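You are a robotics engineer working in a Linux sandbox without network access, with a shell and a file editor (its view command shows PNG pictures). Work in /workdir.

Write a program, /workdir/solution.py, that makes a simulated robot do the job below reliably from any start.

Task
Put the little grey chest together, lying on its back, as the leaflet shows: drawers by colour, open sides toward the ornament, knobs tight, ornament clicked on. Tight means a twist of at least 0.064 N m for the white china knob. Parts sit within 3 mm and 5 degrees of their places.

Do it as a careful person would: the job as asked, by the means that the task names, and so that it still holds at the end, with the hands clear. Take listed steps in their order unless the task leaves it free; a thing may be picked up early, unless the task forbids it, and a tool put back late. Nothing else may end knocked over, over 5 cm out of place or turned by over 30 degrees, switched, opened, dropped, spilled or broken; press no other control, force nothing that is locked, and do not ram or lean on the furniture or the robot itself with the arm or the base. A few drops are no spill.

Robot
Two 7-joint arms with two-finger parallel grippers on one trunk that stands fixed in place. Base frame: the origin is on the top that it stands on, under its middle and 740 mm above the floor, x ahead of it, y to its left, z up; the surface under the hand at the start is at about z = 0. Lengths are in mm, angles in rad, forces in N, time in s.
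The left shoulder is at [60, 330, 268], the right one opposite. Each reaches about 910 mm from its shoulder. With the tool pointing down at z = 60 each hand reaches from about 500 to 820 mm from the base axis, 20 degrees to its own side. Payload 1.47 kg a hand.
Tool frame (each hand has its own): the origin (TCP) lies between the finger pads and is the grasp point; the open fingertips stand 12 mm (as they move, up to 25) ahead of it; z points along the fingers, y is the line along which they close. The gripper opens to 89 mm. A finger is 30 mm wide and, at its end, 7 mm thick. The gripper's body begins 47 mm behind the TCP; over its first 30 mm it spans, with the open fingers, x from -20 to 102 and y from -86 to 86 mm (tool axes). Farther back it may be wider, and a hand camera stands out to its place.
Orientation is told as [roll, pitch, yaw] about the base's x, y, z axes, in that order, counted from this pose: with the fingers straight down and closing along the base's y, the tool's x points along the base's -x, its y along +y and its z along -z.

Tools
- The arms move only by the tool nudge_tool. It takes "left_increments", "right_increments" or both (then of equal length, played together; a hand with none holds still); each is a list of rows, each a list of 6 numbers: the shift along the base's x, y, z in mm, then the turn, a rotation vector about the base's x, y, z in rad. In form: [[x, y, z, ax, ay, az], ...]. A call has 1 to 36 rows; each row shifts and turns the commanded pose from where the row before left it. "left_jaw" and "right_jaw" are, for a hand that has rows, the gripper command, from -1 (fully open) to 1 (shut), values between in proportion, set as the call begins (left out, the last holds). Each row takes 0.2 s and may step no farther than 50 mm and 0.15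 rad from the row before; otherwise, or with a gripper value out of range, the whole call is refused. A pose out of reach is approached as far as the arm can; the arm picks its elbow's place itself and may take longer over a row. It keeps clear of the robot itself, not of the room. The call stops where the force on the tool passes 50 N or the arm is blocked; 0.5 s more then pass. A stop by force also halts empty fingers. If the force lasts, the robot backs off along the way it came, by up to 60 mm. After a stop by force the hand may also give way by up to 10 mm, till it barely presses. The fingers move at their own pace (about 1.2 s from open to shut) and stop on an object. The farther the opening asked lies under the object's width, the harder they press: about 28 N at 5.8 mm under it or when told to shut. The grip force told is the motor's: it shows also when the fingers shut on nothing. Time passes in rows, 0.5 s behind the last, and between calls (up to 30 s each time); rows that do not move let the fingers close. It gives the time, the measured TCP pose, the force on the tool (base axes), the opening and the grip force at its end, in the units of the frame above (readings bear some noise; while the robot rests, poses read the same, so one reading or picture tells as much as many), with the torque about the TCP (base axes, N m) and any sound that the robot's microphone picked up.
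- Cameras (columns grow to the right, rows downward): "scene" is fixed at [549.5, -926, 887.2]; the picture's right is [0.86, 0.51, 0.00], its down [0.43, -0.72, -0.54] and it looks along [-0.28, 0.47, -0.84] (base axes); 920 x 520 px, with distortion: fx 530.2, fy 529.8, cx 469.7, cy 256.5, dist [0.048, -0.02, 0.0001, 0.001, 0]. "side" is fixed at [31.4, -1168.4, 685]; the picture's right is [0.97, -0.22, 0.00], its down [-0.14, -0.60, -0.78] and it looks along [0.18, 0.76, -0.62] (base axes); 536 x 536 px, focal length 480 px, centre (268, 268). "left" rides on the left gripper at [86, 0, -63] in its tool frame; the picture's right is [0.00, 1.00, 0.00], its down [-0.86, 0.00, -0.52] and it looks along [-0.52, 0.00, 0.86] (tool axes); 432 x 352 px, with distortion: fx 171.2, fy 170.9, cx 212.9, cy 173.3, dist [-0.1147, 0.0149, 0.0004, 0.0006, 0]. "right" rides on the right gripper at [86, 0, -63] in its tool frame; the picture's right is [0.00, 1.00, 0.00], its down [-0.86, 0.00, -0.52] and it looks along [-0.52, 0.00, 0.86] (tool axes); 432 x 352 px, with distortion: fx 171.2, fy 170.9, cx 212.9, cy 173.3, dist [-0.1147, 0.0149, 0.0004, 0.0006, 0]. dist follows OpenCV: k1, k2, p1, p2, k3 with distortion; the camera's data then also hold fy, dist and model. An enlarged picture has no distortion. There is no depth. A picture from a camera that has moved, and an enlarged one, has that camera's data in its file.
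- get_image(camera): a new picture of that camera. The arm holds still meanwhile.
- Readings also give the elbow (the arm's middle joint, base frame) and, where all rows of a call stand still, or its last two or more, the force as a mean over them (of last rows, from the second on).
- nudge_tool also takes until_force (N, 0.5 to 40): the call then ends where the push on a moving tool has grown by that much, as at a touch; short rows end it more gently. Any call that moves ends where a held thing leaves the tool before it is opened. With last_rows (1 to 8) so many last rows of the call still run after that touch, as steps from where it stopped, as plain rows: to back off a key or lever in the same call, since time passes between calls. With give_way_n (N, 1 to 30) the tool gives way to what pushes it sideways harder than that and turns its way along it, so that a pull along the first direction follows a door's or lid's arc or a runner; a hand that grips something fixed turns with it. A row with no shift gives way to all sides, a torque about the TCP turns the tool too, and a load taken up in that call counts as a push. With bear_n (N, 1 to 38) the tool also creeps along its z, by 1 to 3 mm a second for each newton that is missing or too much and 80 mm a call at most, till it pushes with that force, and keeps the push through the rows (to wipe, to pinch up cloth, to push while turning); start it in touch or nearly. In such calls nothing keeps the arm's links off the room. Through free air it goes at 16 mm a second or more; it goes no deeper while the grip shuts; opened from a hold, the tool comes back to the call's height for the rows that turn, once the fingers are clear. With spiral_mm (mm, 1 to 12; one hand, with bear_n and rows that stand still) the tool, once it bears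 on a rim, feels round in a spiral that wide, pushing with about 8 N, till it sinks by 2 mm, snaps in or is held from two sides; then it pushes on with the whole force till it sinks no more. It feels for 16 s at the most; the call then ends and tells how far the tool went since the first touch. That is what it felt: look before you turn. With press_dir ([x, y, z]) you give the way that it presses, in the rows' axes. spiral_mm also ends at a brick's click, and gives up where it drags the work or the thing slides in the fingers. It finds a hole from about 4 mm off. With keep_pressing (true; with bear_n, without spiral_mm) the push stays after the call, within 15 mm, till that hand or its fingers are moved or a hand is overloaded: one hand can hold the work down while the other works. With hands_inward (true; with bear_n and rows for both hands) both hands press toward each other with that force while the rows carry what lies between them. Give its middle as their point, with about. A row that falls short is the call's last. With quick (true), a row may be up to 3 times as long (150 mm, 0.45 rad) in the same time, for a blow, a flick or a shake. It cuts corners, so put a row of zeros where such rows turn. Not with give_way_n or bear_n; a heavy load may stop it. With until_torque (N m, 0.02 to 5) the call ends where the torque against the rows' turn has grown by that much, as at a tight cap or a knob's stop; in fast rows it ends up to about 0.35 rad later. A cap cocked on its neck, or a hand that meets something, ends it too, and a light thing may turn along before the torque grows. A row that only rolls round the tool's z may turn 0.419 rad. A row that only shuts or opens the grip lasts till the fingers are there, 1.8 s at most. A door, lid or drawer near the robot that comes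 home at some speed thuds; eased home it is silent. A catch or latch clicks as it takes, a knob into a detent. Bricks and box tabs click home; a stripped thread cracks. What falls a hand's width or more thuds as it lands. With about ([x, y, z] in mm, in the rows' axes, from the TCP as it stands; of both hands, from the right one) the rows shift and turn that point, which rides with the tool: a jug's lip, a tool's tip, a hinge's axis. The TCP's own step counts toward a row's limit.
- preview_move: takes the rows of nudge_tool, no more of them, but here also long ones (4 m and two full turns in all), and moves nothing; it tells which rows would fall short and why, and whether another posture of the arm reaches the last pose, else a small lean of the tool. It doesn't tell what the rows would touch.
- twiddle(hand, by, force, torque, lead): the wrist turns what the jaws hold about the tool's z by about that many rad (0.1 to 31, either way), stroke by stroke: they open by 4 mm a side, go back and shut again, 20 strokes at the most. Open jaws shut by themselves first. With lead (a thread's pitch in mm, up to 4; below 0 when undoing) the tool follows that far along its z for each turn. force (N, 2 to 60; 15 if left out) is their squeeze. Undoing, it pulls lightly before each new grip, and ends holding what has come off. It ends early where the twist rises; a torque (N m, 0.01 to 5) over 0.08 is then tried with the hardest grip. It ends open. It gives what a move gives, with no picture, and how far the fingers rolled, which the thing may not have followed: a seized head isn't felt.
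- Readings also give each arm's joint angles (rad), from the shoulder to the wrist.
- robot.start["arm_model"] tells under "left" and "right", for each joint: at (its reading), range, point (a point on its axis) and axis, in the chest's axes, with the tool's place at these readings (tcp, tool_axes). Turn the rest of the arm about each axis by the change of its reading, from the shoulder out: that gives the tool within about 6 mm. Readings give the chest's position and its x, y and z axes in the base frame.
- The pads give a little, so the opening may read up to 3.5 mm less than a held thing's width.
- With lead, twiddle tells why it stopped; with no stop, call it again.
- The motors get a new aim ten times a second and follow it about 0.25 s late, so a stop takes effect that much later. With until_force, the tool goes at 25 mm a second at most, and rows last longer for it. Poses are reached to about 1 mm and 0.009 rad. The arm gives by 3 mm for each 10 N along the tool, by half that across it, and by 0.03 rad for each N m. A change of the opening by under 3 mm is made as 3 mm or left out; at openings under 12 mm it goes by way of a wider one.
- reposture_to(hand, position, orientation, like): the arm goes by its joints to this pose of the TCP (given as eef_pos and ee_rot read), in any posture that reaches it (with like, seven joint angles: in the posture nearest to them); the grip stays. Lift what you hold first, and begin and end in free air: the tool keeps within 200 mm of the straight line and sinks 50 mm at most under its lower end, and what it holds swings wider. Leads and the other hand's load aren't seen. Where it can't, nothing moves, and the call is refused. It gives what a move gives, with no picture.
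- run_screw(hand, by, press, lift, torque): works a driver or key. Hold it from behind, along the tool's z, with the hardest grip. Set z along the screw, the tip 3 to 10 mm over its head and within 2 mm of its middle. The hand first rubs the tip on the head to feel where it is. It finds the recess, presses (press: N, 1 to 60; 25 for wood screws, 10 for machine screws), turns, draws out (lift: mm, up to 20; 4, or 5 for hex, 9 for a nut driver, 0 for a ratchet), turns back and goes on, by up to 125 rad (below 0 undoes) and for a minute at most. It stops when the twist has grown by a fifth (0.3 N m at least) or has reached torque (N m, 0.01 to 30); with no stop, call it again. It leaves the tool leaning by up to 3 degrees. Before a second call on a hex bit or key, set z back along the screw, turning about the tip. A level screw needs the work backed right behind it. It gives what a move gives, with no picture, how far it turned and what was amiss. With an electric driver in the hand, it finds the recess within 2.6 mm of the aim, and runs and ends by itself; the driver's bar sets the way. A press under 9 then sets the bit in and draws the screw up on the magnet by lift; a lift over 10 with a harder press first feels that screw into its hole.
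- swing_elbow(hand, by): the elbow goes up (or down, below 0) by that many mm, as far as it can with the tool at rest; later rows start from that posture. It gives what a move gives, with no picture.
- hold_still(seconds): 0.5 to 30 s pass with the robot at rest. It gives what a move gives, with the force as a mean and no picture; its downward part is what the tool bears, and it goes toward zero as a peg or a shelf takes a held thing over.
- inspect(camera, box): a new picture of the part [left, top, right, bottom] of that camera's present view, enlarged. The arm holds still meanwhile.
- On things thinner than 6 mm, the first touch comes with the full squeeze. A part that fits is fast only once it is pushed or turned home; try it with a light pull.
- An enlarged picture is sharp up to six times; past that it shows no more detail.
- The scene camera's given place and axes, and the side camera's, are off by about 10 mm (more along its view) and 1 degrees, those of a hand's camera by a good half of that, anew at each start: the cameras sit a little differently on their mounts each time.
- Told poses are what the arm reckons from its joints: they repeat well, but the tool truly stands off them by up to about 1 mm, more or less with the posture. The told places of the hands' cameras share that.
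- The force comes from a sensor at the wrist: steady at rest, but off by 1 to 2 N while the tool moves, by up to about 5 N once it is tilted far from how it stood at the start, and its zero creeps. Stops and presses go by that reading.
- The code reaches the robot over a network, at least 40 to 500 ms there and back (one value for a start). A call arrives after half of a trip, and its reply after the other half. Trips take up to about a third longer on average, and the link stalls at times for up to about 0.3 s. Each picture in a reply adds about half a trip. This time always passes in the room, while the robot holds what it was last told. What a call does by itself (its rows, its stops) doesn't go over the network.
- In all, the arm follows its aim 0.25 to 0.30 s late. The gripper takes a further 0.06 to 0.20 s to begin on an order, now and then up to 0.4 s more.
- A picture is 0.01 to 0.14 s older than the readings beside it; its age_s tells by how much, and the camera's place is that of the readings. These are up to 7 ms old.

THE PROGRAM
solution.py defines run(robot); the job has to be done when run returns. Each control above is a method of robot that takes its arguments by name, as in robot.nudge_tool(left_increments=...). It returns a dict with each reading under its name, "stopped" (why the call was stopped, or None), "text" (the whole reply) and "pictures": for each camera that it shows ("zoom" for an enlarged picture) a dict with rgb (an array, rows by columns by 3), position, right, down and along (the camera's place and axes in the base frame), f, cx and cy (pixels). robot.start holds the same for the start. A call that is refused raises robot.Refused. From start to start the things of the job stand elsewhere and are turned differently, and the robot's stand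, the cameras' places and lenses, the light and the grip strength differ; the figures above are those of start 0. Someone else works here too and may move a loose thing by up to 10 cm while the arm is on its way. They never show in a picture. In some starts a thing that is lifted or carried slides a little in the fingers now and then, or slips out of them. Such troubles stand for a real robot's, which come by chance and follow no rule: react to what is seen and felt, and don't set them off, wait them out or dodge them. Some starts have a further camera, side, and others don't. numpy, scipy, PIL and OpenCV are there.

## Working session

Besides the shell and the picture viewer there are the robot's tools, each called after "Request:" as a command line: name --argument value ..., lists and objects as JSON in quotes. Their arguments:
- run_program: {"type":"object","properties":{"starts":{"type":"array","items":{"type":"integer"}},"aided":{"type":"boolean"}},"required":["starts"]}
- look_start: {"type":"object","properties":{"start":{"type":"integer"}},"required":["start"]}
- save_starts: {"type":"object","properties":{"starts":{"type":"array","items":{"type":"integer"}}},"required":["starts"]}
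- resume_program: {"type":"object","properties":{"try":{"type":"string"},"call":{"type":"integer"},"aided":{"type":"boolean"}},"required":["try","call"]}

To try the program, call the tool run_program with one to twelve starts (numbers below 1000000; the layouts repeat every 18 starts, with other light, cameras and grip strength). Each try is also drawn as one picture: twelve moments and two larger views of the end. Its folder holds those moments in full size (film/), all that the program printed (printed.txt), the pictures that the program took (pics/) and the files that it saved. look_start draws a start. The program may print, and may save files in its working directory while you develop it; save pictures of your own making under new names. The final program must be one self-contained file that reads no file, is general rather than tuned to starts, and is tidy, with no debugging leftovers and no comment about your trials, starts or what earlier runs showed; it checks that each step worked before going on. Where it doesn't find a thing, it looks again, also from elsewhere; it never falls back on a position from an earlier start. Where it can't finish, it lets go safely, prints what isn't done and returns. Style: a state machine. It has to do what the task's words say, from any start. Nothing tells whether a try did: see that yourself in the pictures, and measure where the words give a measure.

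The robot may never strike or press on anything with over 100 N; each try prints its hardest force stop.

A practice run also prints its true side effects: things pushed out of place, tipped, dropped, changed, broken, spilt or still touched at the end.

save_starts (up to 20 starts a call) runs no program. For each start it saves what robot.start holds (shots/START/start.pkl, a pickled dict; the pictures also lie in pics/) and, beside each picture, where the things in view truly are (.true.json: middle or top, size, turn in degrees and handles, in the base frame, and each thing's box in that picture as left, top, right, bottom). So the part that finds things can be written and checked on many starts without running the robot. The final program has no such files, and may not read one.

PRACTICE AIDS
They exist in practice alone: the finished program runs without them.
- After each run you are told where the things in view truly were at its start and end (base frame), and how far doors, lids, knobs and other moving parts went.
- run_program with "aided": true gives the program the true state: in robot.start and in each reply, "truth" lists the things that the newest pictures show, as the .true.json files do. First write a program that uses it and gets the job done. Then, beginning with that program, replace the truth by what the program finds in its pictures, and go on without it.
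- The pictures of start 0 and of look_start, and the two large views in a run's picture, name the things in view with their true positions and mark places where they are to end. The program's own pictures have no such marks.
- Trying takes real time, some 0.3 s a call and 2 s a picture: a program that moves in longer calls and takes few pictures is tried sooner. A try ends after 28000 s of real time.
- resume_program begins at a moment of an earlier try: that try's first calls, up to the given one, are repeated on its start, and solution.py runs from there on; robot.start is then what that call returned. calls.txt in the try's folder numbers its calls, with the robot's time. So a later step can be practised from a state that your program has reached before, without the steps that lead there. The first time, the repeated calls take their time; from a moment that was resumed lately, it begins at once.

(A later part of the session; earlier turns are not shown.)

```bash
cd /workdir; cat src/00_head.py src/10_geom.py src/15_shapes.py src/20_arm.py
```

```text
"""Puts the little grey chest together as its leaflet shows.

Lengths are in mm, angles in rad, forces in N; poses are 4 x 4 matrices in the base frame.
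"""

import itertools
import math
import warnings
from contextlib import contextmanager, suppress
from dataclasses import dataclass, field, replace
from enum import Enum, auto

import cv2
import numpy as np
from scipy import ndimage
from scipy.spatial.transform import Rotation

warnings.filterwarnings("ignore", "Gimbal lock")


# ---------------------------------------------------------------- geometry

X, Y, Z = np.eye(3)


def turn(vector):
    """The rotation matrix of a rotation vector."""
    return cv2.Rodrigues(np.asarray(vector, float))[0]


def turn_of(matrix):
    """The rotation vector of a rotation matrix."""
    return Rotation.from_matrix(matrix).as_rotvec()


def frame(place=(0, 0, 0), rotation=None):
    pose = np.eye(4)
    pose[:3, 3] = place
    if rotation is not None:
        pose[:3, :3] = rotation
    return pose


def flat(x, y, z, yaw):
    """A level pose."""
    return frame((x, y, z), turn(Z * yaw))


def inverse(pose):
    return frame(-pose[:3, :3].T @ pose[:3, 3], pose[:3, :3].T)


def put(pose, points):
    return np.asarray(points, float) @ pose[:3, :3].T + pose[:3, 3]


def shifted(pose, by):
    return frame(pose[:3, 3] + by, pose[:3, :3])


def yaw_of(pose):
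    return math.atan2(pose[1, 0], pose[0, 0])


def wrap(angle):
    return (angle + math.pi) % math.tau - math.pi


def norm(vector):
    return float(np.linalg.norm(vector))


def heading(angle):
    return np.array([math.cos(angle), math.sin(angle), 0.0])


def bearing(vector):
    return math.atan2(vector[1], vector[0])


def pointing_down(place, camera_side, lean=0.0):
    """A tool pose; a positive lean tips the hand's body toward its camera's side."""
    return frame(place, turn(Z * camera_side) @ turn(Y * lean) @ np.diag([1.0, -1.0, -1.0]))


def lean_of(pose):
    """How far a tool leans from straight down."""
    return math.acos(np.clip(-pose[2, 2], -1, 1))


def difference(goal, pose):
    """The shift and the turn, in base axes, that take a pose to a goal."""
    return np.r_[goal[:3, 3] - pose[:3, 3], turn_of(goal[:3, :3] @ pose[:3, :3].T)]


def changed(pose, change):
    """A pose after a shift and a turn in base axes."""
    return frame(pose[:3, 3] + change[:3], turn(change[3:]) @ pose[:3, :3])


def slid(pose, fitted):
    """A pose that lies as it did, but at the place and heading of a fitted one."""
    return changed(pose, difference(fitted, pose) * [1, 1, 0, 0, 0, 1])


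def apart(goal, pose, lever):
    """How far two poses differ, as seen from points `lever` mm round them."""
    return norm(difference(goal, pose) * [1, 1, 1, lever, lever, lever])


def unit(vectors):
    return vectors / np.maximum(np.linalg.norm(vectors, axis=-1, keepdims=True), 1e-9)


# ---------------------------------------------------------------- the parts and the leaflet's plan

@dataclass(eq=False)
class Shape:
    """A part's form, with its origin under its middle as it stands in the finished chest."""
    boxes: list                                   # (low, high) corners of its solid pieces
    lines: list = field(default_factory=list)     # the ends of its straight edges
    rounds: list = field(default_factory=list)    # points on its convex, round pieces

    def __post_init__(self):
        self.boxes = np.array(self.boxes, float)
        self.lines = np.array(self.lines, float).reshape(-1, 2, 3)
        self.low, self.high = self.boxes[:, 0].min(axis=0), self.boxes[:, 1].max(axis=0)
        self.middle, self.half = (self.low + self.high) / 2, (self.high - self.low) / 2
        self.levers = np.hypot(np.roll(self.half, 1), np.roll(self.half, 2))    # its reach round each of its axes
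        self.corners = self.surround(0)

    def surround(self, margin):
        """The corners of a box that stands off it by a margin."""
        return np.array(list(itertools.product(*zip(self.low - margin, self.high + margin))))

    def pieces(self):
        """The points that span each of its convex pieces."""
        return self.rounds + [np.array(list(itertools.product(*box.T))) for box in self.boxes if len(self.lines)]

    def balls(self):
        """Balls (x, y, z, radius) that fill the box round it."""
        grid = [np.linspace(low, high, 2 + int((high - low) / 18)) for low, high in zip(self.low, self.high)]
        return np.array([(*point, 8) for point in itertools.product(*grid)])

    def lying(self, up):
        """Its pose on the bench, its middle over the origin, with this direction of its own pointing up."""
        axis = np.cross(up, Z)
        rotation = turn(unit(axis if norm(axis) else X) * math.atan2(norm(axis), up[2]))
        foot = (np.vstack(self.pieces()) @ rotation[2]).min()
        return frame(np.r_[-(rotation @ self.middle)[:2], -foot], rotation)


def chain(*points):
    return list(zip(points, points[1:]))


def mirrored(lines, axis=0):
    return lines + [np.array(line, float) * (1 - 2 * np.eye(3)[axis]) for line in lines]


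def prism(outline, half):
    """The edges of a board with this (x, z) outline, which is mirrored in x."""
    face = chain(*[(x, half, z) for x, z in outline])
    return mirrored(mirrored(face, 1) + [((x, -half, z), (x, half, z)) for x, z in outline if x])


def lathe(profile, x=0.0, y=0.0):
    angles = np.arange(72) * math.tau / 72
    return np.array([(x + radius * math.cos(a), y + radius * math.sin(a), z) for z, radius in profile for a in angles])


RIM, FLOOR, FRONT = 71.0, 5.0, 75.0
PEGS = (32.0, 70.5)
CLEARANCE = 8.0     # between a part and each finger as they come round it
CHEST = Shape(
    boxes=[((-104, -66, 0), (104, 86, FLOOR)), ((-104, -66, 0), (104, -53, RIM)), ((-104, 53, 0), (104, 86, RIM)),
           ((-104, -66, 0), (-93, 86, RIM)), ((93, -66, 0), (104, 86, RIM)), ((-111, 86, 0), (111, 94, 78))],
    lines=mirrored(
        mirrored(chain((0, 53, RIM), (28.5, 53, RIM), (28.5, 53, FLOOR))
                 + chain((35.5, 53, FLOOR), (35.5, 53, RIM), (93, 53, RIM), (93, 3.5, RIM), (93, 3.5, FLOOR)), 1)
        + chain((0, -66, RIM), (104, -66, RIM), (104, 86, RIM))
        + chain((104, -66, RIM), (104, -66, 0), (104, 86, 0))),
    rounds=[lathe([(RIM, 2.5), (76.6, 2.5), (78, 1.1)], side * PEGS[0], PEGS[1]) for side in (-1, 1)])
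LONG_DIVIDER = Shape(
    boxes=[((-95.25, -3, 0), (95.25, 3, 33)), ((-28.5, -3, 0), (28.5, 3, 66)),
           ((-95.25, -3, 0), (-35.5, 3, 66)), ((35.5, -3, 0), (95.25, 3, 66))],
    lines=prism([(0, 0), (95.25, 0), (95.25, 66), (35.5, 66), (35.5, 33), (28.5, 33), (28.5, 66), (0, 66)], 3))
SHORT_DIVIDER = Shape(
    boxes=[((-55.25, -3, 33), (55.25, 3, 66)), ((-55.25, -3, 0), (-3.5, 3, 66)), ((3.5, -3, 0), (55.25, 3, 66))],
    lines=prism([(0, 33), (3.5, 33), (3.5, 0), (55.25, 0), (55.25, 66), (0, 66)], 3))
DRAWER = Shape(
    boxes=[((-28.25, -24.25, 62), (28.25, 24.25, 70)), ((-28.25, -24.25, 0), (28.25, 21.25, 62))],
    lines=mirrored(
        chain((0, -24.25, 70), (28.25, -24.25, 70), (28.25, 24.25, 70), (0, 24.25, 70))
        + chain((28.25, 24.25, 70), (28.25, 24.25, 62), (0, 24.25, 62))
        + chain((28.25, -24.25, 70), (28.25, -24.25, 0), (28.25, 21.25, 0), (0, 21.25, 0))
        + chain((28.25, 21.25, 0), (28.25, 21.25, 62)) + chain((0, -24.25, 0), (28.25, -24.25, 0))
        + chain((0, 21.25, 4), (24.25, 21.25, 4), (24.25, 21.25, 62))),
    rounds=[lathe([(70, 3), (78, 3), (79, 2)])])
KNOB = Shape(
    boxes=[((-12, -12, 0), (12, 12, 25))],
    rounds=[lathe([(13.5, 11.9), (21.9, 11.9), (23.7, 10.2), (25, 4)]), lathe([(22.2, 11.75)]),
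            lathe([(0, 9.4), (4, 9.4)])])
RACK = Shape(boxes=[((-45, -56, 0), (45, 56, 24))], lines=prism([(0, 24), (45, 24)], 56))
ORNAMENT = Shape(
    boxes=[((-50, -11, 0), (50, 11, 11.5))],
    lines=prism([(0, 0), (50, 0), (50, 11.5), (0, 11.5)], 11))

# A colour is its (red over green, blue over green) logarithm, taken against the table's.
COLOURS = {"pink": (0.47, 0.19), "purple": (0.37, 0.53), "blue": (-0.32, 0.53), "teal": (-0.82, 0.04),
           "green": (-0.43, -0.50), "yellow": (0.20, -0.83), "wood": (0.27, -0.40), "gold": (0.22, -0.58)}


def joined(pieces):
    """One shape made of (shape, pose) pieces that stand square to each other."""
    return Shape(boxes=[np.sort(put(pose, box), axis=0) for shape, pose in pieces for box in shape.boxes],
                 lines=[put(pose, line) for shape, pose in pieces for line in shape.lines])


@dataclass(eq=False)
class Hold:
    """Where the pads pinch a part, the line along which they close, and how far apart they then are."""
    centre: tuple
    across: np.ndarray
    width: float

    @property
    def opening(self):
        return self.width + 2 * CLEARANCE


@dataclass(eq=False)
class Kind:
    """How parts of one kind lie, are held and go into the chest."""
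    shape: Shape
    holds: list         # in which it can be put into its seat
    spare_holds: list   # in which it can only be moved about
    rests: list         # the ways it may lie: what points up, and how many quarter turns set it upright
    twins: tuple        # the turns about its z that leave it the same
    stands: float       # the height of its foot before it is first taken
    entry: float        # the height of its foot where it first meets its seat
    hover: float        # the gap above that from which the seat is sighted
    floor: float        # how low the fingertips may go over the chest
    home: float         # how deep it has to go before it is let go
    press: tuple        # the x on it and the fingers' opening at which its top is pressed and felt

    def all_rests(self):
        """Each pose in which it may lie: as it is supplied, and on the bare bench."""
        return [frame(Z * self.stands)] + [self.shape.lying(up) for up, _ in self.rests[not self.stands:]]

    def nearest_rest(self, pose):
        """Of the ways it may lie, that nearest to a pose."""
        return max(self.rests, key=lambda rest: unit(rest[0]) @ pose[2, :3])

    def nearest_twin(self, pose, other):
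        """Of the poses in which a part would look just as in this one, that nearest to another."""
        twins = [turn_of(pose[:3, :3].T @ other[:3, :3])[2]] if len(self.twins) > 2 else self.twins
        return min((pose @ flat(0, 0, 0, twin) for twin in twins), key=lambda twin: apart(twin, other, 100))


ENDS, ALL_ROUND = (0, math.pi), tuple(np.arange(12) * math.tau / 12)
BOARD_RESTS = [(Z, 0), (Y, 1), (-Y, 1)]
LONG_DIVIDERS, SHORT_DIVIDERS = (
    Kind(shape, holds=[Hold((0, 0, 56), Y, 6)],
         spare_holds=[Hold((x, 0, z), *grip) for x in (-far, far) for z, grip in ((33, (Z, 66)), (45, (Y, 6)))],
         rests=BOARD_RESTS, twins=ENDS, stands=8, entry=RIM, hover=7, floor=RIM + 1.5, home=38, press=(press, 0))
    for shape, far, press in ((LONG_DIVIDER, 70, 0), (SHORT_DIVIDER, 44, 22)))
DRAWERS = Kind(
    DRAWER, holds=[Hold((0, 0, 62), X, 56.5)],
    spare_holds=[Hold((0, 0, 63), Y, 48.5), Hold((0, -2, 20), X, 56.5)],
    rests=[(Z, 0), (X, 1), (-X, 1), (Y, 1), (0.048 * Z - Y, 1), (0.37 * Y - Z, 2), (-0.37 * Y - Z, 2)],
    twins=(0,), stands=0, entry=RIM, hover=9, floor=FRONT + 1.5, home=30, press=(0, 20))
KNOBS = Kind(
    KNOB, holds=[Hold((0, 0, 17), heading(angle), 24) for angle in ALL_ROUND[:6]],
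    spare_holds=[Hold((0, 0, 13.5), heading(angle), 24) for angle in ALL_ROUND[:6]],
    rests=[(Z, 0), (X + 0.26 * Z, 1), (X, 1), (-Z, 2)],
    twins=ALL_ROUND, stands=0, entry=FRONT + 9, hover=17, floor=FRONT + 2, home=2.2, press=(0, 0))
ORNAMENTS = Kind(
    ORNAMENT, holds=[Hold((0, 0, 10), Y, 22)],
    spare_holds=[Hold((x, 0, z), *grip) for x in (-33, 33) for z, grip in ((6, (Z, 12)), (10, (Y, 22)))],
    rests=BOARD_RESTS, twins=ENDS, stands=0, entry=78, hover=9, floor=79, home=2.0, press=(0, 0))


@dataclass(eq=False)
class Part:
    name: str
    kind: Kind
    colour: str
    seat: np.ndarray            # its place in the chest's frame, whose y points to the ornament
    pose: np.ndarray = None     # where it was last seen
    seated: bool = False
    done: bool = False


def leaflet():
    """The parts, in the order of the leaflet's steps."""
    cells = {"green": (64, 28), "yellow": (0, 28), "pink": (-64, 28),
             "purple": (64, -28), "blue": (0, -28), "teal": (-64, -28)}
    return ([Part("long divider", LONG_DIVIDERS, "wood", flat(0, 0, FLOOR, 0))]
            + [Part(f"{side} short divider", SHORT_DIVIDERS, "wood", flat(x, 0, FLOOR, math.pi / 2))
               for side, x in (("right", 32), ("left", -32))]
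            + [Part(f"{colour} drawer", DRAWERS, colour, flat(*at, FLOOR, 0)) for colour, at in cells.items()]
            + [Part(f"{colour} drawer's knob", KNOBS, "white", flat(*at, FRONT, 0)) for colour, at in cells.items()]
            + [Part("ornament", ORNAMENTS, "gold", flat(0, PEGS[1], RIM, 0))])


# ---------------------------------------------------------------- the arms

class Setback(Exception):
    """A step did not work out; the message tells what was seen or felt."""


class Blocked(Setback):
    """An arm did not get where it was sent."""


class Lost(Setback):
    """A part is not where it was thought to be."""


class Cramped(Setback):
    """No hand has room to take a part where it lies."""


class ChestLost(Setback):
    """The chest is not where it was thought to be."""


def fingertips_ahead(width):
    """How far the fingertips stand ahead of the TCP; the fingers swing on 55 mm links."""
    return math.sqrt(55 ** 2 - (width / 2 - 8.9) ** 2) - 29.44


def hand_balls(width):
    """Balls (x, y, z, radius) in the tool frame that fill the hand and its camera."""
    tip, half = fingertips_ahead(width), width / 2
    balls = [(86, 0, -69, 22), (62, 0, -98, 16), (0, 0, -78, 34), (0, 0, -115, 50), (0, 0, -170, 48)]
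    for side in (-1, 1):
        for x in (-11.5, 0, 11.5):
            balls += [(x, side * (half + 3.5), tip - back, 3.5) for back in (3.5, 10)]
            balls += [(x * 0.8, side * (half + 5.5), tip - back, 5.5) for back in (19, 28)]
        balls += [(x, side * (half + 9), tip - 42, 10) for x in (-6, 6)]
        balls += [(0, side * (half + 14), tip - 58, 17), (0, side * (half / 2 + 42), -68, 21)]
    return np.array(balls)


def carried(pose, balls):
    return np.c_[put(pose, balls[:, :3]), balls[:, 3]]


def lowest(balls):
    return (balls[:, 2] - balls[:, 3]).min()


def between(start, end, count, radius):
    return np.c_[np.linspace(start, end, count), np.full(count, radius)]


class Arm:
    """One arm: its readings, its kinematics and its plain moves."""

    # The forearm's roll picks the posture; rolled over, the hand gets close to its own base.
    ROLLS = (0.0, 0.3, -0.3, 2.65, -2.65, 0.9, -0.9, 1.6, -1.6)

    def __init__(self, robot, name):
        self.robot, self.name, self.reply = robot, name, robot.start
        model = robot.start["arm_model"][name]
        trunk = frame(robot.start["chest position"], np.array(robot.start["chest axes"]).T)
        self.rest = np.array(model["at"], float)
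        self.low, self.high = np.array(model["range"], float).T
        self.points = put(trunk, model["point"])
        self.axes = np.array(model["axis"], float) @ trunk[:3, :3].T
        self.axes /= np.linalg.norm(self.axes, axis=1, keepdims=True)
        self.tool = trunk @ frame(model["tcp"], Rotation.from_matrix(np.array(model["tool_axes"]).T).as_matrix())
        self.base = self.points[0] * [1, 1, 0]
        self.side = np.sign(self.base[1])
        self.column = between(self.base + 20 * Z, self.points[0], 7, 52)
        self.aim = self.pose        # where the tool would stand if its joints did not stick
        self.mount = np.eye(4)      # how its camera truly sits against the told pose
        self.view = None            # its camera's last whole picture
        self.load = None            # the part in its fingers
        self.taken = None           # that part's pose in the tool frame as it was taken
        self.held = None            # and as it was last measured
        self.gripped = 0.0          # the opening on that part
        self.way_in = None          # the Reach by which it came down to the bench

    def reading(self, what):
        return np.array(self.reply[f"{self.name}_{what}"], float)

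    @property
    def pose(self):
        rotation = Rotation.from_euler("xyz", self.reading("ee_rot")).as_matrix()
        return frame(self.reading("eef_pos"), rotation * [-1, 1, -1])

    @property
    def joints(self):
        return self.reading("joint angles")

    @property
    def width(self):
        return float(self.reading("width"))

    def forward(self, joints):
        """The tool's pose and each joint's point and axis at these joint angles."""
        rotation, place, points, axes = np.eye(3), np.zeros(3), [], []
        for point, axis, angle in zip(self.points, self.axes, joints - self.rest):
            points.append(rotation @ point + place)
            axes.append(rotation @ axis)
            rotation = rotation @ turn(axis * angle)
            place = points[-1] - rotation @ point
        return frame(place, rotation) @ self.tool, np.array(points), np.array(axes)

    def within_range(self, joints):
        return (joints > self.low + 0.03).all() and (joints < self.high - 0.03).all() and joints[3] > 0.35

    def solve(self, goal, roll, seed=None):
        """Joint angles for a tool pose with this roll of the forearm, or None."""
        fresh = seed is None
        if fresh:
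            out = bearing(goal[:3, 3] - 150 * goal[:3, 2] - self.base) * self.axes[0, 2]
            swivel = -0.9 * np.sign(roll)
            rolled_over = (out - swivel, -0.4, swivel, 2.6, roll, -0.7, 0)
            seed = np.array(rolled_over if abs(roll) > 2 else (out, -0.1, 0, 2.0, roll, 1.0, 0), float)
            pose, _, axes = self.forward(seed)
            seed[6] += difference(goal, pose)[3:] @ axes[6]
        joints, free = np.array(seed), [0, 1, 2, 3, 5, 6]
        for _ in range(30):
            pose, points, axes = self.forward(joints)
            error = difference(goal, pose) * [1, 1, 1, 300, 300, 300]
            if norm(error) < 0.3:
                joints[[0, 2, 6]] = wrap(joints[[0, 2, 6]]) if fresh else joints[[0, 2, 6]]
                return joints if self.within_range(joints) and abs(joints[2]) < 1.9 else None
            slope = np.hstack([np.cross(axes, pose[:3, 3] - points), axes * 300])[free]
            step = np.linalg.solve(slope @ slope.T + 25 * np.eye(6), slope @ error)
            joints[free] += step / max(1, 2 * abs(step).max())
        return None

    def links(self, joints):
        """Nine balls round the shoulder and the upper arm, then those round the forearm and the wrist."""
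        pose, points, axes = self.forward(joints)
        up = 70 * unit(points[2] - points[1])
        return np.vstack([between(cheek, cheek + up, 2, 68) for cheek in points[1] + np.outer((-40, 40), axes[1])]
                         + [between(points[1], points[2], 5, 70), between(points[3], points[4], 6, 65),
                            between(points[5] - 35 * axes[5], points[5] + 35 * axes[5], 2, 50),
                            between(points[5], pose[:3, 3] - 235 * pose[:3, 2], 2, 52)])

    def body(self):
        """Balls round all of the arm as it stands, but for its camera and the slit that it sees through."""
        hand = hand_balls(max(self.width, 20))[2:]
        return np.vstack([self.column, self.links(self.joints), carried(self.pose, hand)])

    def load_balls(self):
        """Balls in the tool frame that fill what the fingers hold."""
        return carried(self.held, self.load.kind.shape.balls()) if self.load else np.zeros((0, 4))

    def call(self, control, expected=None, **arguments):
        """Calls one of the robot's controls and makes sure that the fingers still have their load."""
        self.reply = getattr(self.robot, control)(**arguments)
        if expected is None or self.reply["stopped"] or apart(expected, self.pose, 100) > 3:
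            self.aim = self.pose
        else:
            self.aim = changed(expected, difference(self.pose, expected) * [0.4, 0.4, 0.4, 0.2, 0.2, 0.2])
        if self.load and self.width < self.gripped - 2.5:
            part, self.load = self.load, None
            part.pose = self.pose @ self.held
            raise Lost(f"the {part.name} left the fingers")
        return self.reply

    def rows(self, rows, opening=None, **options):
        """Plays rows of increments; an opening in mm, if given, is set as they begin."""
        options[f"{self.name}_increments"] = np.asarray(rows, float).tolist()
        if opening is not None:
            options[f"{self.name}_jaw"] = float(np.clip(1 - opening / 44.4, -1, 1))
        return self.call("nudge_tool", changed(self.aim, np.sum(rows, axis=0)), **options)

    def step(self, change, pace=25.0, **options):
        """Shifts and turns the tool in even rows of at most `pace` mm; tells whether it went all the way."""
        count = math.ceil(max(norm(change[:3]) / pace, norm(change[3:]) / 0.12, 1))
        for first in range(0, count, 36):
            if self.rows([change / count] * min(count - first, 36), **options)["stopped"]:
                return False
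        return True

    def move(self, goal, pace=25.0, **options):
        return self.step(difference(goal, self.aim), pace, **options)

    def sink_to(self, height, pace, **options):
        return self.step(np.r_[0, 0, height - self.aim[2, 3], 0, 0, 0], pace, **options)

    def go(self, goal, pace=25.0, **options):
        """A straight move that has to get there."""
        if not self.move(goal, pace, **options) or apart(goal, self.pose, 100) > 6:
            raise Blocked(f"the {self.name} hand fell short: {self.reply['stopped'] or 'out of reach'}")

    def settle(self, goal, points, within):
        """Sends the tool to a pose again and again, till these points on it stand right as seen from above."""
        for _ in range(5):
            self.move(goal, 4)
            if np.linalg.norm((put(self.pose, points) - put(goal, points))[:, :2], axis=1).max() < within:
                return

    def set_opening(self, opening):
        self.rows([np.zeros(6)], opening)

    def legs(self, start, end):
        """Postures on the way to `end`, so close that between them the tool keeps near the straight line."""
        path = np.array([self.forward(joints)[0][:3, 3] for joints in np.linspace(start, end, 9)])
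        astray = np.linalg.norm(path - np.linspace(path[0], path[-1], 9), axis=1).max()
        if astray < 170 and path[:, 2].min() > path[[0, -1], 2].min() - 35:
            return [end]
        return self.legs(start, (start + end) / 2) + self.legs((start + end) / 2, end)

    def reposture(self, end, last_pose=None, halvings=3):
        """Goes by the joints to a posture; `last_pose` is the tool's exact pose there, if that matters."""
        for joints in self.legs(self.joints, end):
            goal = last_pose if joints is end and last_pose is not None else self.forward(joints)[0]
            angles = Rotation.from_matrix(goal[:3, :3] * [-1, 1, -1]).as_euler("xyz")
            try:
                self.call("reposture_to", goal, hand=self.name, position=goal[:3, 3].tolist(),
                          orientation=angles.tolist(), like=joints.tolist())
            except self.robot.Refused:
                note("   refused", halvings, self.joints.round(2), joints.round(2))  #DEV
                if not halvings:
                    raise
                self.reposture((self.joints + joints) / 2, None, halvings - 1)
                self.reposture(joints, goal, halvings - 1)
            if apart(goal, self.pose, 100) > 10:
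                raise Blocked(f"the {self.name} arm stopped on its way: {self.reply['stopped']}")
```

```bash
cd /workdir; cat src/25_room.py src/30_view.py src/32_find.py
```

```text
# ---------------------------------------------------------------- room to move

TRAVEL = 240.0      # the TCP's height for crossing the bench
STAND_OFF = 85.0    # from this far back along the tool a thing is looked at and approached
BERTH = 20.0        # with less between its own parts, the robot may refuse a move

# Boxes as (pose, low, high): the walls, and the foot, plate, pole and head of the robot's mast.
POLE = frame((0, 0, 100), turn(Y * -0.2))
FIXTURES = [(np.eye(4), (650, -2000, 0), (900, 2000, 2000)), (np.eye(4), (-2000, 900, 0), (2000, 1200, 2000)),
            (np.eye(4), (-46, -46, 0), (46, 46, 85)), (np.eye(4), (-120, -31, 83), (66, 31, 106)),
            (POLE, (-18, -18, 0), (18, 18, 900)), (POLE, (-70, -70, 600), (70, 70, 900))]


def ball_gap(balls, others):
    apart = np.linalg.norm(balls[:, None, :3] - others[None, :, :3], axis=2)
    return (apart - balls[:, None, 3] - others[None, :, 3]).min()


@dataclass
class Reach:
    """An arm's way down to a pose: high above the bench, then just short of the pose, then at it."""
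    arm: Arm
    joints: np.ndarray      # the posture at `high`
    high: np.ndarray
    goal: np.ndarray
    merit: float
    swept: np.ndarray       # balls round the hand's body and the links, all along the way

    @property
    def way_out(self):
        """A load comes and goes straight from above, empty fingers along themselves."""
        return Z if self.arm.load else -self.goal[:3, 2]

    @property
    def near(self):
        return shifted(self.goal, STAND_OFF * self.way_out)


class Room:
    """What one arm has to keep clear of: the fixtures, these (shape, pose) things, itself and the other arm."""

    def __init__(self, arm, other, other_joints, things, chest):
        self.arm, self.bases, self.chest = arm, (arm.base, other.base), chest
        self.columns = np.vstack([arm.column, other.column]) + [0, 0, 0, 23]
        self.other = np.vstack([other.column, other.links(other_joints),
                                carried(other.forward(other_joints)[0], hand_balls(89))])
        boxes = FIXTURES + [(pose, *box) for shape, pose in things for box in shape.boxes]
        self.frames = np.array([inverse(pose) for pose, _, _ in boxes])
        self.low, self.high = (np.array([box[k] for box in boxes], float)[:, None] for k in (1, 2))

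    def gap(self, balls):
        local = balls[:, :3] @ self.frames[:, :3, :3].transpose(0, 2, 1) + self.frames[:, None, :3, 3]
        out = np.maximum(self.low - local, local - self.high)
        away = np.linalg.norm(np.maximum(out, 0), axis=2) + np.minimum(out.max(axis=2), 0)
        return (away - balls[:, 3]).min()

    def leaflet_gap(self, balls):
        """How far balls are from the strip along the wall where leaflets may lean; it is narrowest by the chest."""
        x, y, z, radius = balls.T
        foot = 380 if self.chest is None else np.interp(abs(y - self.chest[1, 3]), (280, 360), (470, 380))
        return (np.maximum((foot - x) * 0.87 + z * 0.5, z - 280) - radius).min()

    def posture_gaps(self, joints, hand):
        """The gaps between the arm's links and things, the hand and its own arm, and the two arms."""
        links = self.arm.links(joints)
        return (min(self.gap(links), lowest(links)),
                min(ball_gap(hand, np.vstack([self.columns, links[:9]])), 250 * (3.1 - joints[3])),
                ball_gap(np.vstack([hand, links]), self.other))

    def overhead(self, pose):
        """The pose brought up to the height for crossing, and out from the arms' bases and the mast."""
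        place = pose[:3, 3] * [1, 1, 0]
        for base, least in ((self.bases[0], 210), (self.bases[1], 240), (np.zeros(3), 130)):
            place = base + unit(place - base) * max(norm(place - base), least)
        return frame(place + Z * max(pose[2, 3], TRAVEL), pose[:3, :3])

    def reach(self, goal, opening, beyond, rolls):
        """The way down to a pose and on through the poses `beyond` it, or None if there is none."""
        high, leaning = self.overhead(goal @ frame(-Z * STAND_OFF)), lean_of(goal) > 0.25
        stages = [[shifted(goal, away * way_out) for away in (25, 55, STAND_OFF)]
                  for way_out in (-goal[:3, 2], Z)[:1 + leaning]]
        stages = [poses + [frame((high + poses[-1])[:3, 3] / 2, goal[:3, :3])] for poses in stages]
        poses = [high, *stages[0][::-1], goal, *beyond, *sum(stages[1:], [])]
        if max(norm(pose[:3, 3] - 220 * pose[:3, 2] - self.arm.points[1]) for pose in poses) > 800:
            return None
        hands = [carried(pose, hand_balls(opening)) for pose in poses]
        swept = np.vstack(hands)
        gap, strip = self.gap(swept), self.leaflet_gap(swept)
        if (gap < 2 or self.gap(carried(goal, hand_balls(max(opening - 2 * CLEARANCE, 0)))) < 0 or lowest(swept) < 0.5
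                or ball_gap(swept, self.columns) < 0):
            return None
        for roll in rolls:
            postures, bodies, berth = [], [], BERTH
            for pose, hand in zip(poses, hands):
                joints = self.arm.solve(pose, roll, postures[-1] if postures else None)
                if joints is None:
                    break
                postures.append(joints)
                bodies.append(np.vstack([hand[:5], self.arm.links(joints)]))
                berth = min(berth, *self.posture_gaps(joints, hand))
                if berth < 0 or leaning and self.leaflet_gap(bodies[-1]) < -10:
                    break
            else:
                stretch = max(0.0, 1.1 - min(joints[3] for joints in postures))
                merit = min(gap, 22) + 0.4 * min(strip, 15) + 1.5 * (berth - BERTH) - 5 * abs(roll) - 25 * stretch
                return Reach(self.arm, postures[0], high, goal, merit, np.vstack(bodies))
        return None

    def gaps(self, joints, balls):
        """In a posture for crossing: the gap to anything solid, and that to the leaflets' strip."""
        hand = carried(self.arm.forward(joints)[0], balls)
        links, own, other = self.posture_gaps(joints, hand)
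        return np.array([min(self.gap(hand), links, own - BERTH, other - 2 * BERTH, lowest(hand) - 90),
                         self.leaflet_gap(np.vstack([hand, self.arm.links(joints)]))])

    def drawn_in(self, joints):
        """A posture like this one with the hand higher and at an easy distance from its base."""
        pose = self.arm.forward(joints)[0]
        out = (pose[:3, 3] - self.arm.base) * [1, 1, 0]
        place = self.arm.base + unit(out) * np.clip(norm(out), 250, 330) + Z * 340
        return self.arm.solve(frame(place, pose[:3, :3]), joints[4], joints)

    def ways(self, end, balls):
        """Lists of postures that take the arm, with these balls round its hand, safely to a posture."""
        start, chance = self.arm.joints, np.random.default_rng(0)
        least = np.minimum(np.minimum(self.gaps(start, balls), self.gaps(end, balls)) - 8, 12)

        def free(*way):
            if any(joints is None or not self.arm.within_range(joints) for joints in way[1:]):
                return False
            postures = [joints for a, b in chain(*way) for joints in np.linspace(a, b, 2 + int(abs(b - a).max() / 0.12))]
            return all((self.gaps(joints, balls) > least).all() for joints in chance.permutation(postures))

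        first, last = self.drawn_in(start), self.drawn_in(end)
        yield from (way + [end] for way in ([], [first], [last], [first, last]) if free(start, *way, end))
        branches = [[start]]
        for count in range(1200):
            branch = branches[chance.integers(len(branches))] if count > 150 else branches[0]
            via = branch[-1] + chance.uniform(0, 0.8) * (end - branch[-1]) + chance.normal(0, 0.35, 7)
            if free(branch[-1], via):
                branches += [branch + [via]] if len(branch) < 3 else []
                if free(via, end):
                    yield branch[1:] + [via, end]


# ---------------------------------------------------------------- pictures

class View:
    """One picture of a hand camera; `mount` corrects the camera's told pose."""

    def __init__(self, picture, mount, robot_balls):
        axes = Rotation.from_matrix(np.array([picture["right"], picture["down"], picture["along"]]).T)
        self.told, self.mount = frame(picture["position"], axes.as_matrix()), mount
        self.focal = np.array([picture["f"], picture.get("fy", picture["f"])], float)
        self.centre = np.array([picture["cx"], picture["cy"]], float)
        self.lens = np.array(picture["dist"] if picture.get("dist") is not None else np.zeros(5), float)
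        self.image = cv2.GaussianBlur(np.asarray(picture["rgb"], np.float32), (0, 0), 0.7)
        self.size = np.array(self.image.shape[1::-1])
        self.gradients = [cv2.Scharr(self.image, cv2.CV_32F, dx, 1 - dx, scale=1 / 32) for dx in (1, 0)]
        self.grain = max(1.0, 1.3 * float(np.median(np.linalg.norm(self.gradients[0], axis=2))))
        self.range = self.range_to(robot_balls)

    @property
    def pose(self):
        return self.told @ self.mount

    def pixels(self, points, pose=None):
        """Where points fall in the picture; those behind the camera fall far outside."""
        local = put(inverse(self.pose if pose is None else pose), points)
        ideal = local[..., :2] / np.maximum(local[..., 2:], 1e-3)
        squared = np.minimum((ideal ** 2).sum(axis=-1, keepdims=True), 5)
        k1, k2, p1, p2, _ = self.lens
        a, b = np.clip(ideal[..., :1], -3, 3), np.clip(ideal[..., 1:], -3, 3)
        skew = np.concatenate([2 * p1 * a * b + p2 * (squared + 2 * a * a),
                               p1 * (squared + 2 * b * b) + 2 * p2 * a * b], axis=-1)
        bent = ideal * (1 + k1 * squared + k2 * squared ** 2) + skew
        return np.clip(bent * self.focal + self.centre, -9e3, 9e3)

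    def rays(self, pixels):
        matrix = np.array([[self.focal[0], 0, self.centre[0]], [0, self.focal[1], self.centre[1]], [0, 0, 1]])
        ideal = cv2.undistortPoints(np.asarray(pixels, float).reshape(-1, 1, 2), matrix, self.lens)[:, 0]
        return unit(np.c_[ideal, np.ones(len(ideal))]) @ self.pose[:3, :3].T

    def range_to(self, balls):
        """For every fourth pixel, how far the view is free of the robot."""
        grid = np.stack(np.meshgrid(np.arange(0, self.size[0], 4), np.arange(0, self.size[1], 4)), axis=-1)
        rays, to_balls = self.rays(grid + 1.5), balls[:, :3] - self.pose[:3, 3]
        ahead = rays @ to_balls.T
        hit = (ahead > balls[:, 3]) & ((to_balls ** 2).sum(axis=1) - ahead ** 2 < (balls[:, 3] + 1) ** 2)
        return np.where(hit, ahead - balls[:, 3] / 2, 1e4).min(axis=1).reshape(grid.shape[:2])

    def sees(self, points, border=2):
        pixels = self.pixels(points)
        inside = ((pixels >= border) & (pixels <= self.size - 1 - border)).all(axis=-1)
        column, row = np.moveaxis(np.clip(pixels, 0, self.size - 1).astype(int) // 4, -1, 0)
        return inside & (np.linalg.norm(points - self.pose[:3, 3], axis=-1) < self.range[row, column])

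    def sample(self, pixels, image=None, method=cv2.INTER_LINEAR):
        return cv2.remap(self.image if image is None else image, np.asarray(pixels, np.float32), None, method,
                         borderMode=cv2.BORDER_REPLICATE)


# ---------------------------------------------------------------- finding things from above

TABLE = np.array([[-80.0, -1000.0], [640.0, 860.0]])


def ramp(values, low, high):
    return np.clip((values - low) / (high - low), 0, 1)


def table_tone(view):
    """The logarithm of the table's colour in a view."""
    pixels = np.stack(np.meshgrid(np.arange(4, view.size[0], 8), np.arange(4, view.size[1], 8)), axis=-1)
    rays, eye = view.rays(pixels), view.pose[:3, 3]
    places = eye + rays * (eye[2] / np.maximum(-rays[:, 2:], 0.05))
    on_table = view.sees(places) & (places[:, 0] > TABLE[0, 0]) & (places[:, 0] < 480) & (rays[:, 2] < -0.5)
    tones = np.log(view.sample(pixels).reshape(-1, 3)[on_table if on_table.sum() > 50 else slice(None)] + 3)
    apart = tones[:, None] - tones[::5]
    alike = (np.ptp(apart, axis=2) < 0.06) & (abs(apart[..., 1]) < 0.2)
    plain = np.exp(-np.ptp(tones[::5], axis=1) / 0.4) * np.exp(2 * tones[::5, 1])
    return np.median(tones[alike[:, np.argmax(alike.sum(axis=0) * plain)]], axis=0)


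def likeness(tones, colour):
    """How much each pixel, given against the table's colour, looks like the named colour."""
    red, blue, light = tones[..., 0] - tones[..., 1], tones[..., 2] - tones[..., 1], tones.mean(axis=-1)
    if colour == "table":
        return ramp(-np.hypot(red, blue + 0.02), -0.14, -0.08) * ramp(light, -0.75, -0.55) * ramp(-light, -0.3, -0.2)
    if colour == "grey":
        return np.exp(-((red + 0.03) ** 2 + (blue - 0.12) ** 2) / 0.025) * ramp(-light, 0.15, 0.35)
    if colour == "white":
        around = cv2.medianBlur(np.clip(light * 100 + 128, 0, 255).astype(np.uint8), 31) / 100 - 1.28
        return ramp(light - np.maximum(around, -0.5), 0.03, 0.22) * ramp(-np.hypot(red - 0.02, blue - 0.02), -0.16, -0.08)
    wanted = complex(*COLOURS[colour])
    ratio = (red + 1j * blue) / wanted
    return np.exp(-(np.angle(ratio) / 0.3) ** 2) * ramp(abs(ratio), 0.4, 0.7)


def edge_field(image, faint):
    """Each pixel's edge as a vector of twice its angle, of length 1 where the edge is clear."""
    gx, gy = (cv2.Scharr(image, cv2.CV_32F, dx, 1 - dx, scale=1 / 32).reshape(*image.shape[:2], -1) for dx in (1, 0))
    total = (gx * gx + gy * gy).sum(axis=2) + faint ** 2
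    return np.array([(gx * gx - gy * gy).sum(axis=2) / total, 2 * (gx * gy).sum(axis=2) / total])


class Plan:
    """The views laid over each other on a level plane, where whatever lies in that plane is sharp."""

    def __init__(self, views, height, region=TABLE, cell=2.0):
        self.cell, self.origin = cell, region[0]
        xs, ys = (np.arange(low, high, cell) for low, high in region.T)
        self.places = np.stack(np.meshgrid(xs, ys, [height]), axis=-1)[:, :, 0]
        self.layers = []
        for view in views:
            to_eye = view.pose[:3, 3] - self.places
            away = np.linalg.norm(to_eye, axis=2)
            weight = view.sees(self.places) * (np.maximum(to_eye[..., 2], 0) / away) ** 2 * (300 / away) ** 2
            if weight.max() > 0.01:
                tones = np.log(view.sample(view.pixels(self.places)) + 3) - table_tone(view)
                self.layers.append((tones.astype(np.float32), weight.astype(np.float32)))
        self.weight = sum(weight for _, weight in self.layers) + np.full(self.places.shape[:2], 0.005, np.float32)
        self.edges = self.mean(lambda tones: edge_field(tones, 0.012 * cell)) + np.zeros((2, 1, 1), np.float32)

    def mean(self, measure):
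        return sum(measure(tones) * weight for tones, weight in self.layers) / self.weight

    def stencil(self, shape, pose):
        """The shape's top, seen from above in this pose."""
        pieces = [put(pose, piece) for piece in shape.pieces()]
        half = int((max(np.linalg.norm(piece[:, :2], axis=1).max() for piece in pieces) + 14) / self.cell)
        fine = np.zeros((8 * half + 4, 8 * half + 4), np.uint8)
        for piece in pieces:
            if piece[:, 2].max() > self.places[0, 0, 2] - 9:
                corners = np.rint((piece[:, :2] / self.cell + half) * 4 + 1.5).astype(np.int32)
                cv2.fillConvexPoly(fine, cv2.convexHull(corners), 255)
        return cv2.resize(fine, None, fx=0.25, fy=0.25, interpolation=cv2.INTER_AREA).astype(np.float32) / 255

    def match(self, shape, rest, colour, yaws, count):
        """The best places for a shape that lies as in `rest`, as (score, pose), the best first."""
        coloured = np.float32(self.mean(lambda tones: likeness(tones, colour)))
        best, best_yaw = np.full(coloured.shape, -1.0), np.zeros(coloured.shape)
        for yaw in yaws:
            top = self.stencil(shape, flat(0, 0, 0, yaw) @ rest)
            away = ndimage.distance_transform_edt(~ndimage.binary_fill_holes(ndimage.binary_closing(top > 0.3)))
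            ring = np.float32((away * self.cell > 3) & (away * self.cell < 13))
            lines = edge_field(cv2.GaussianBlur(top, (0, 0), 0.8), 0.15)
            score = cv2.filter2D(coloured, -1, top / top.sum() - 0.7 * ring / ring.sum())
            outline_score = sum(cv2.filter2D(np.float32(seen), -1, wanted / np.hypot(*lines).sum())
                                for seen, wanted in zip(self.edges, lines))
            score = np.sqrt(np.maximum(score, 0) * np.maximum(outline_score, 0))
            best_yaw[score > best], best = yaw, np.maximum(score, best)
        peaks = np.argwhere((best == ndimage.maximum_filter(best, int(30 / self.cell))) & (best > 0.1))
        peaks = sorted(map(tuple, peaks), key=lambda at: -best[at])[:count]
        return [(best[at], flat(*self.places[at][:2], 0, best_yaw[at]) @ rest) for at in peaks]
```

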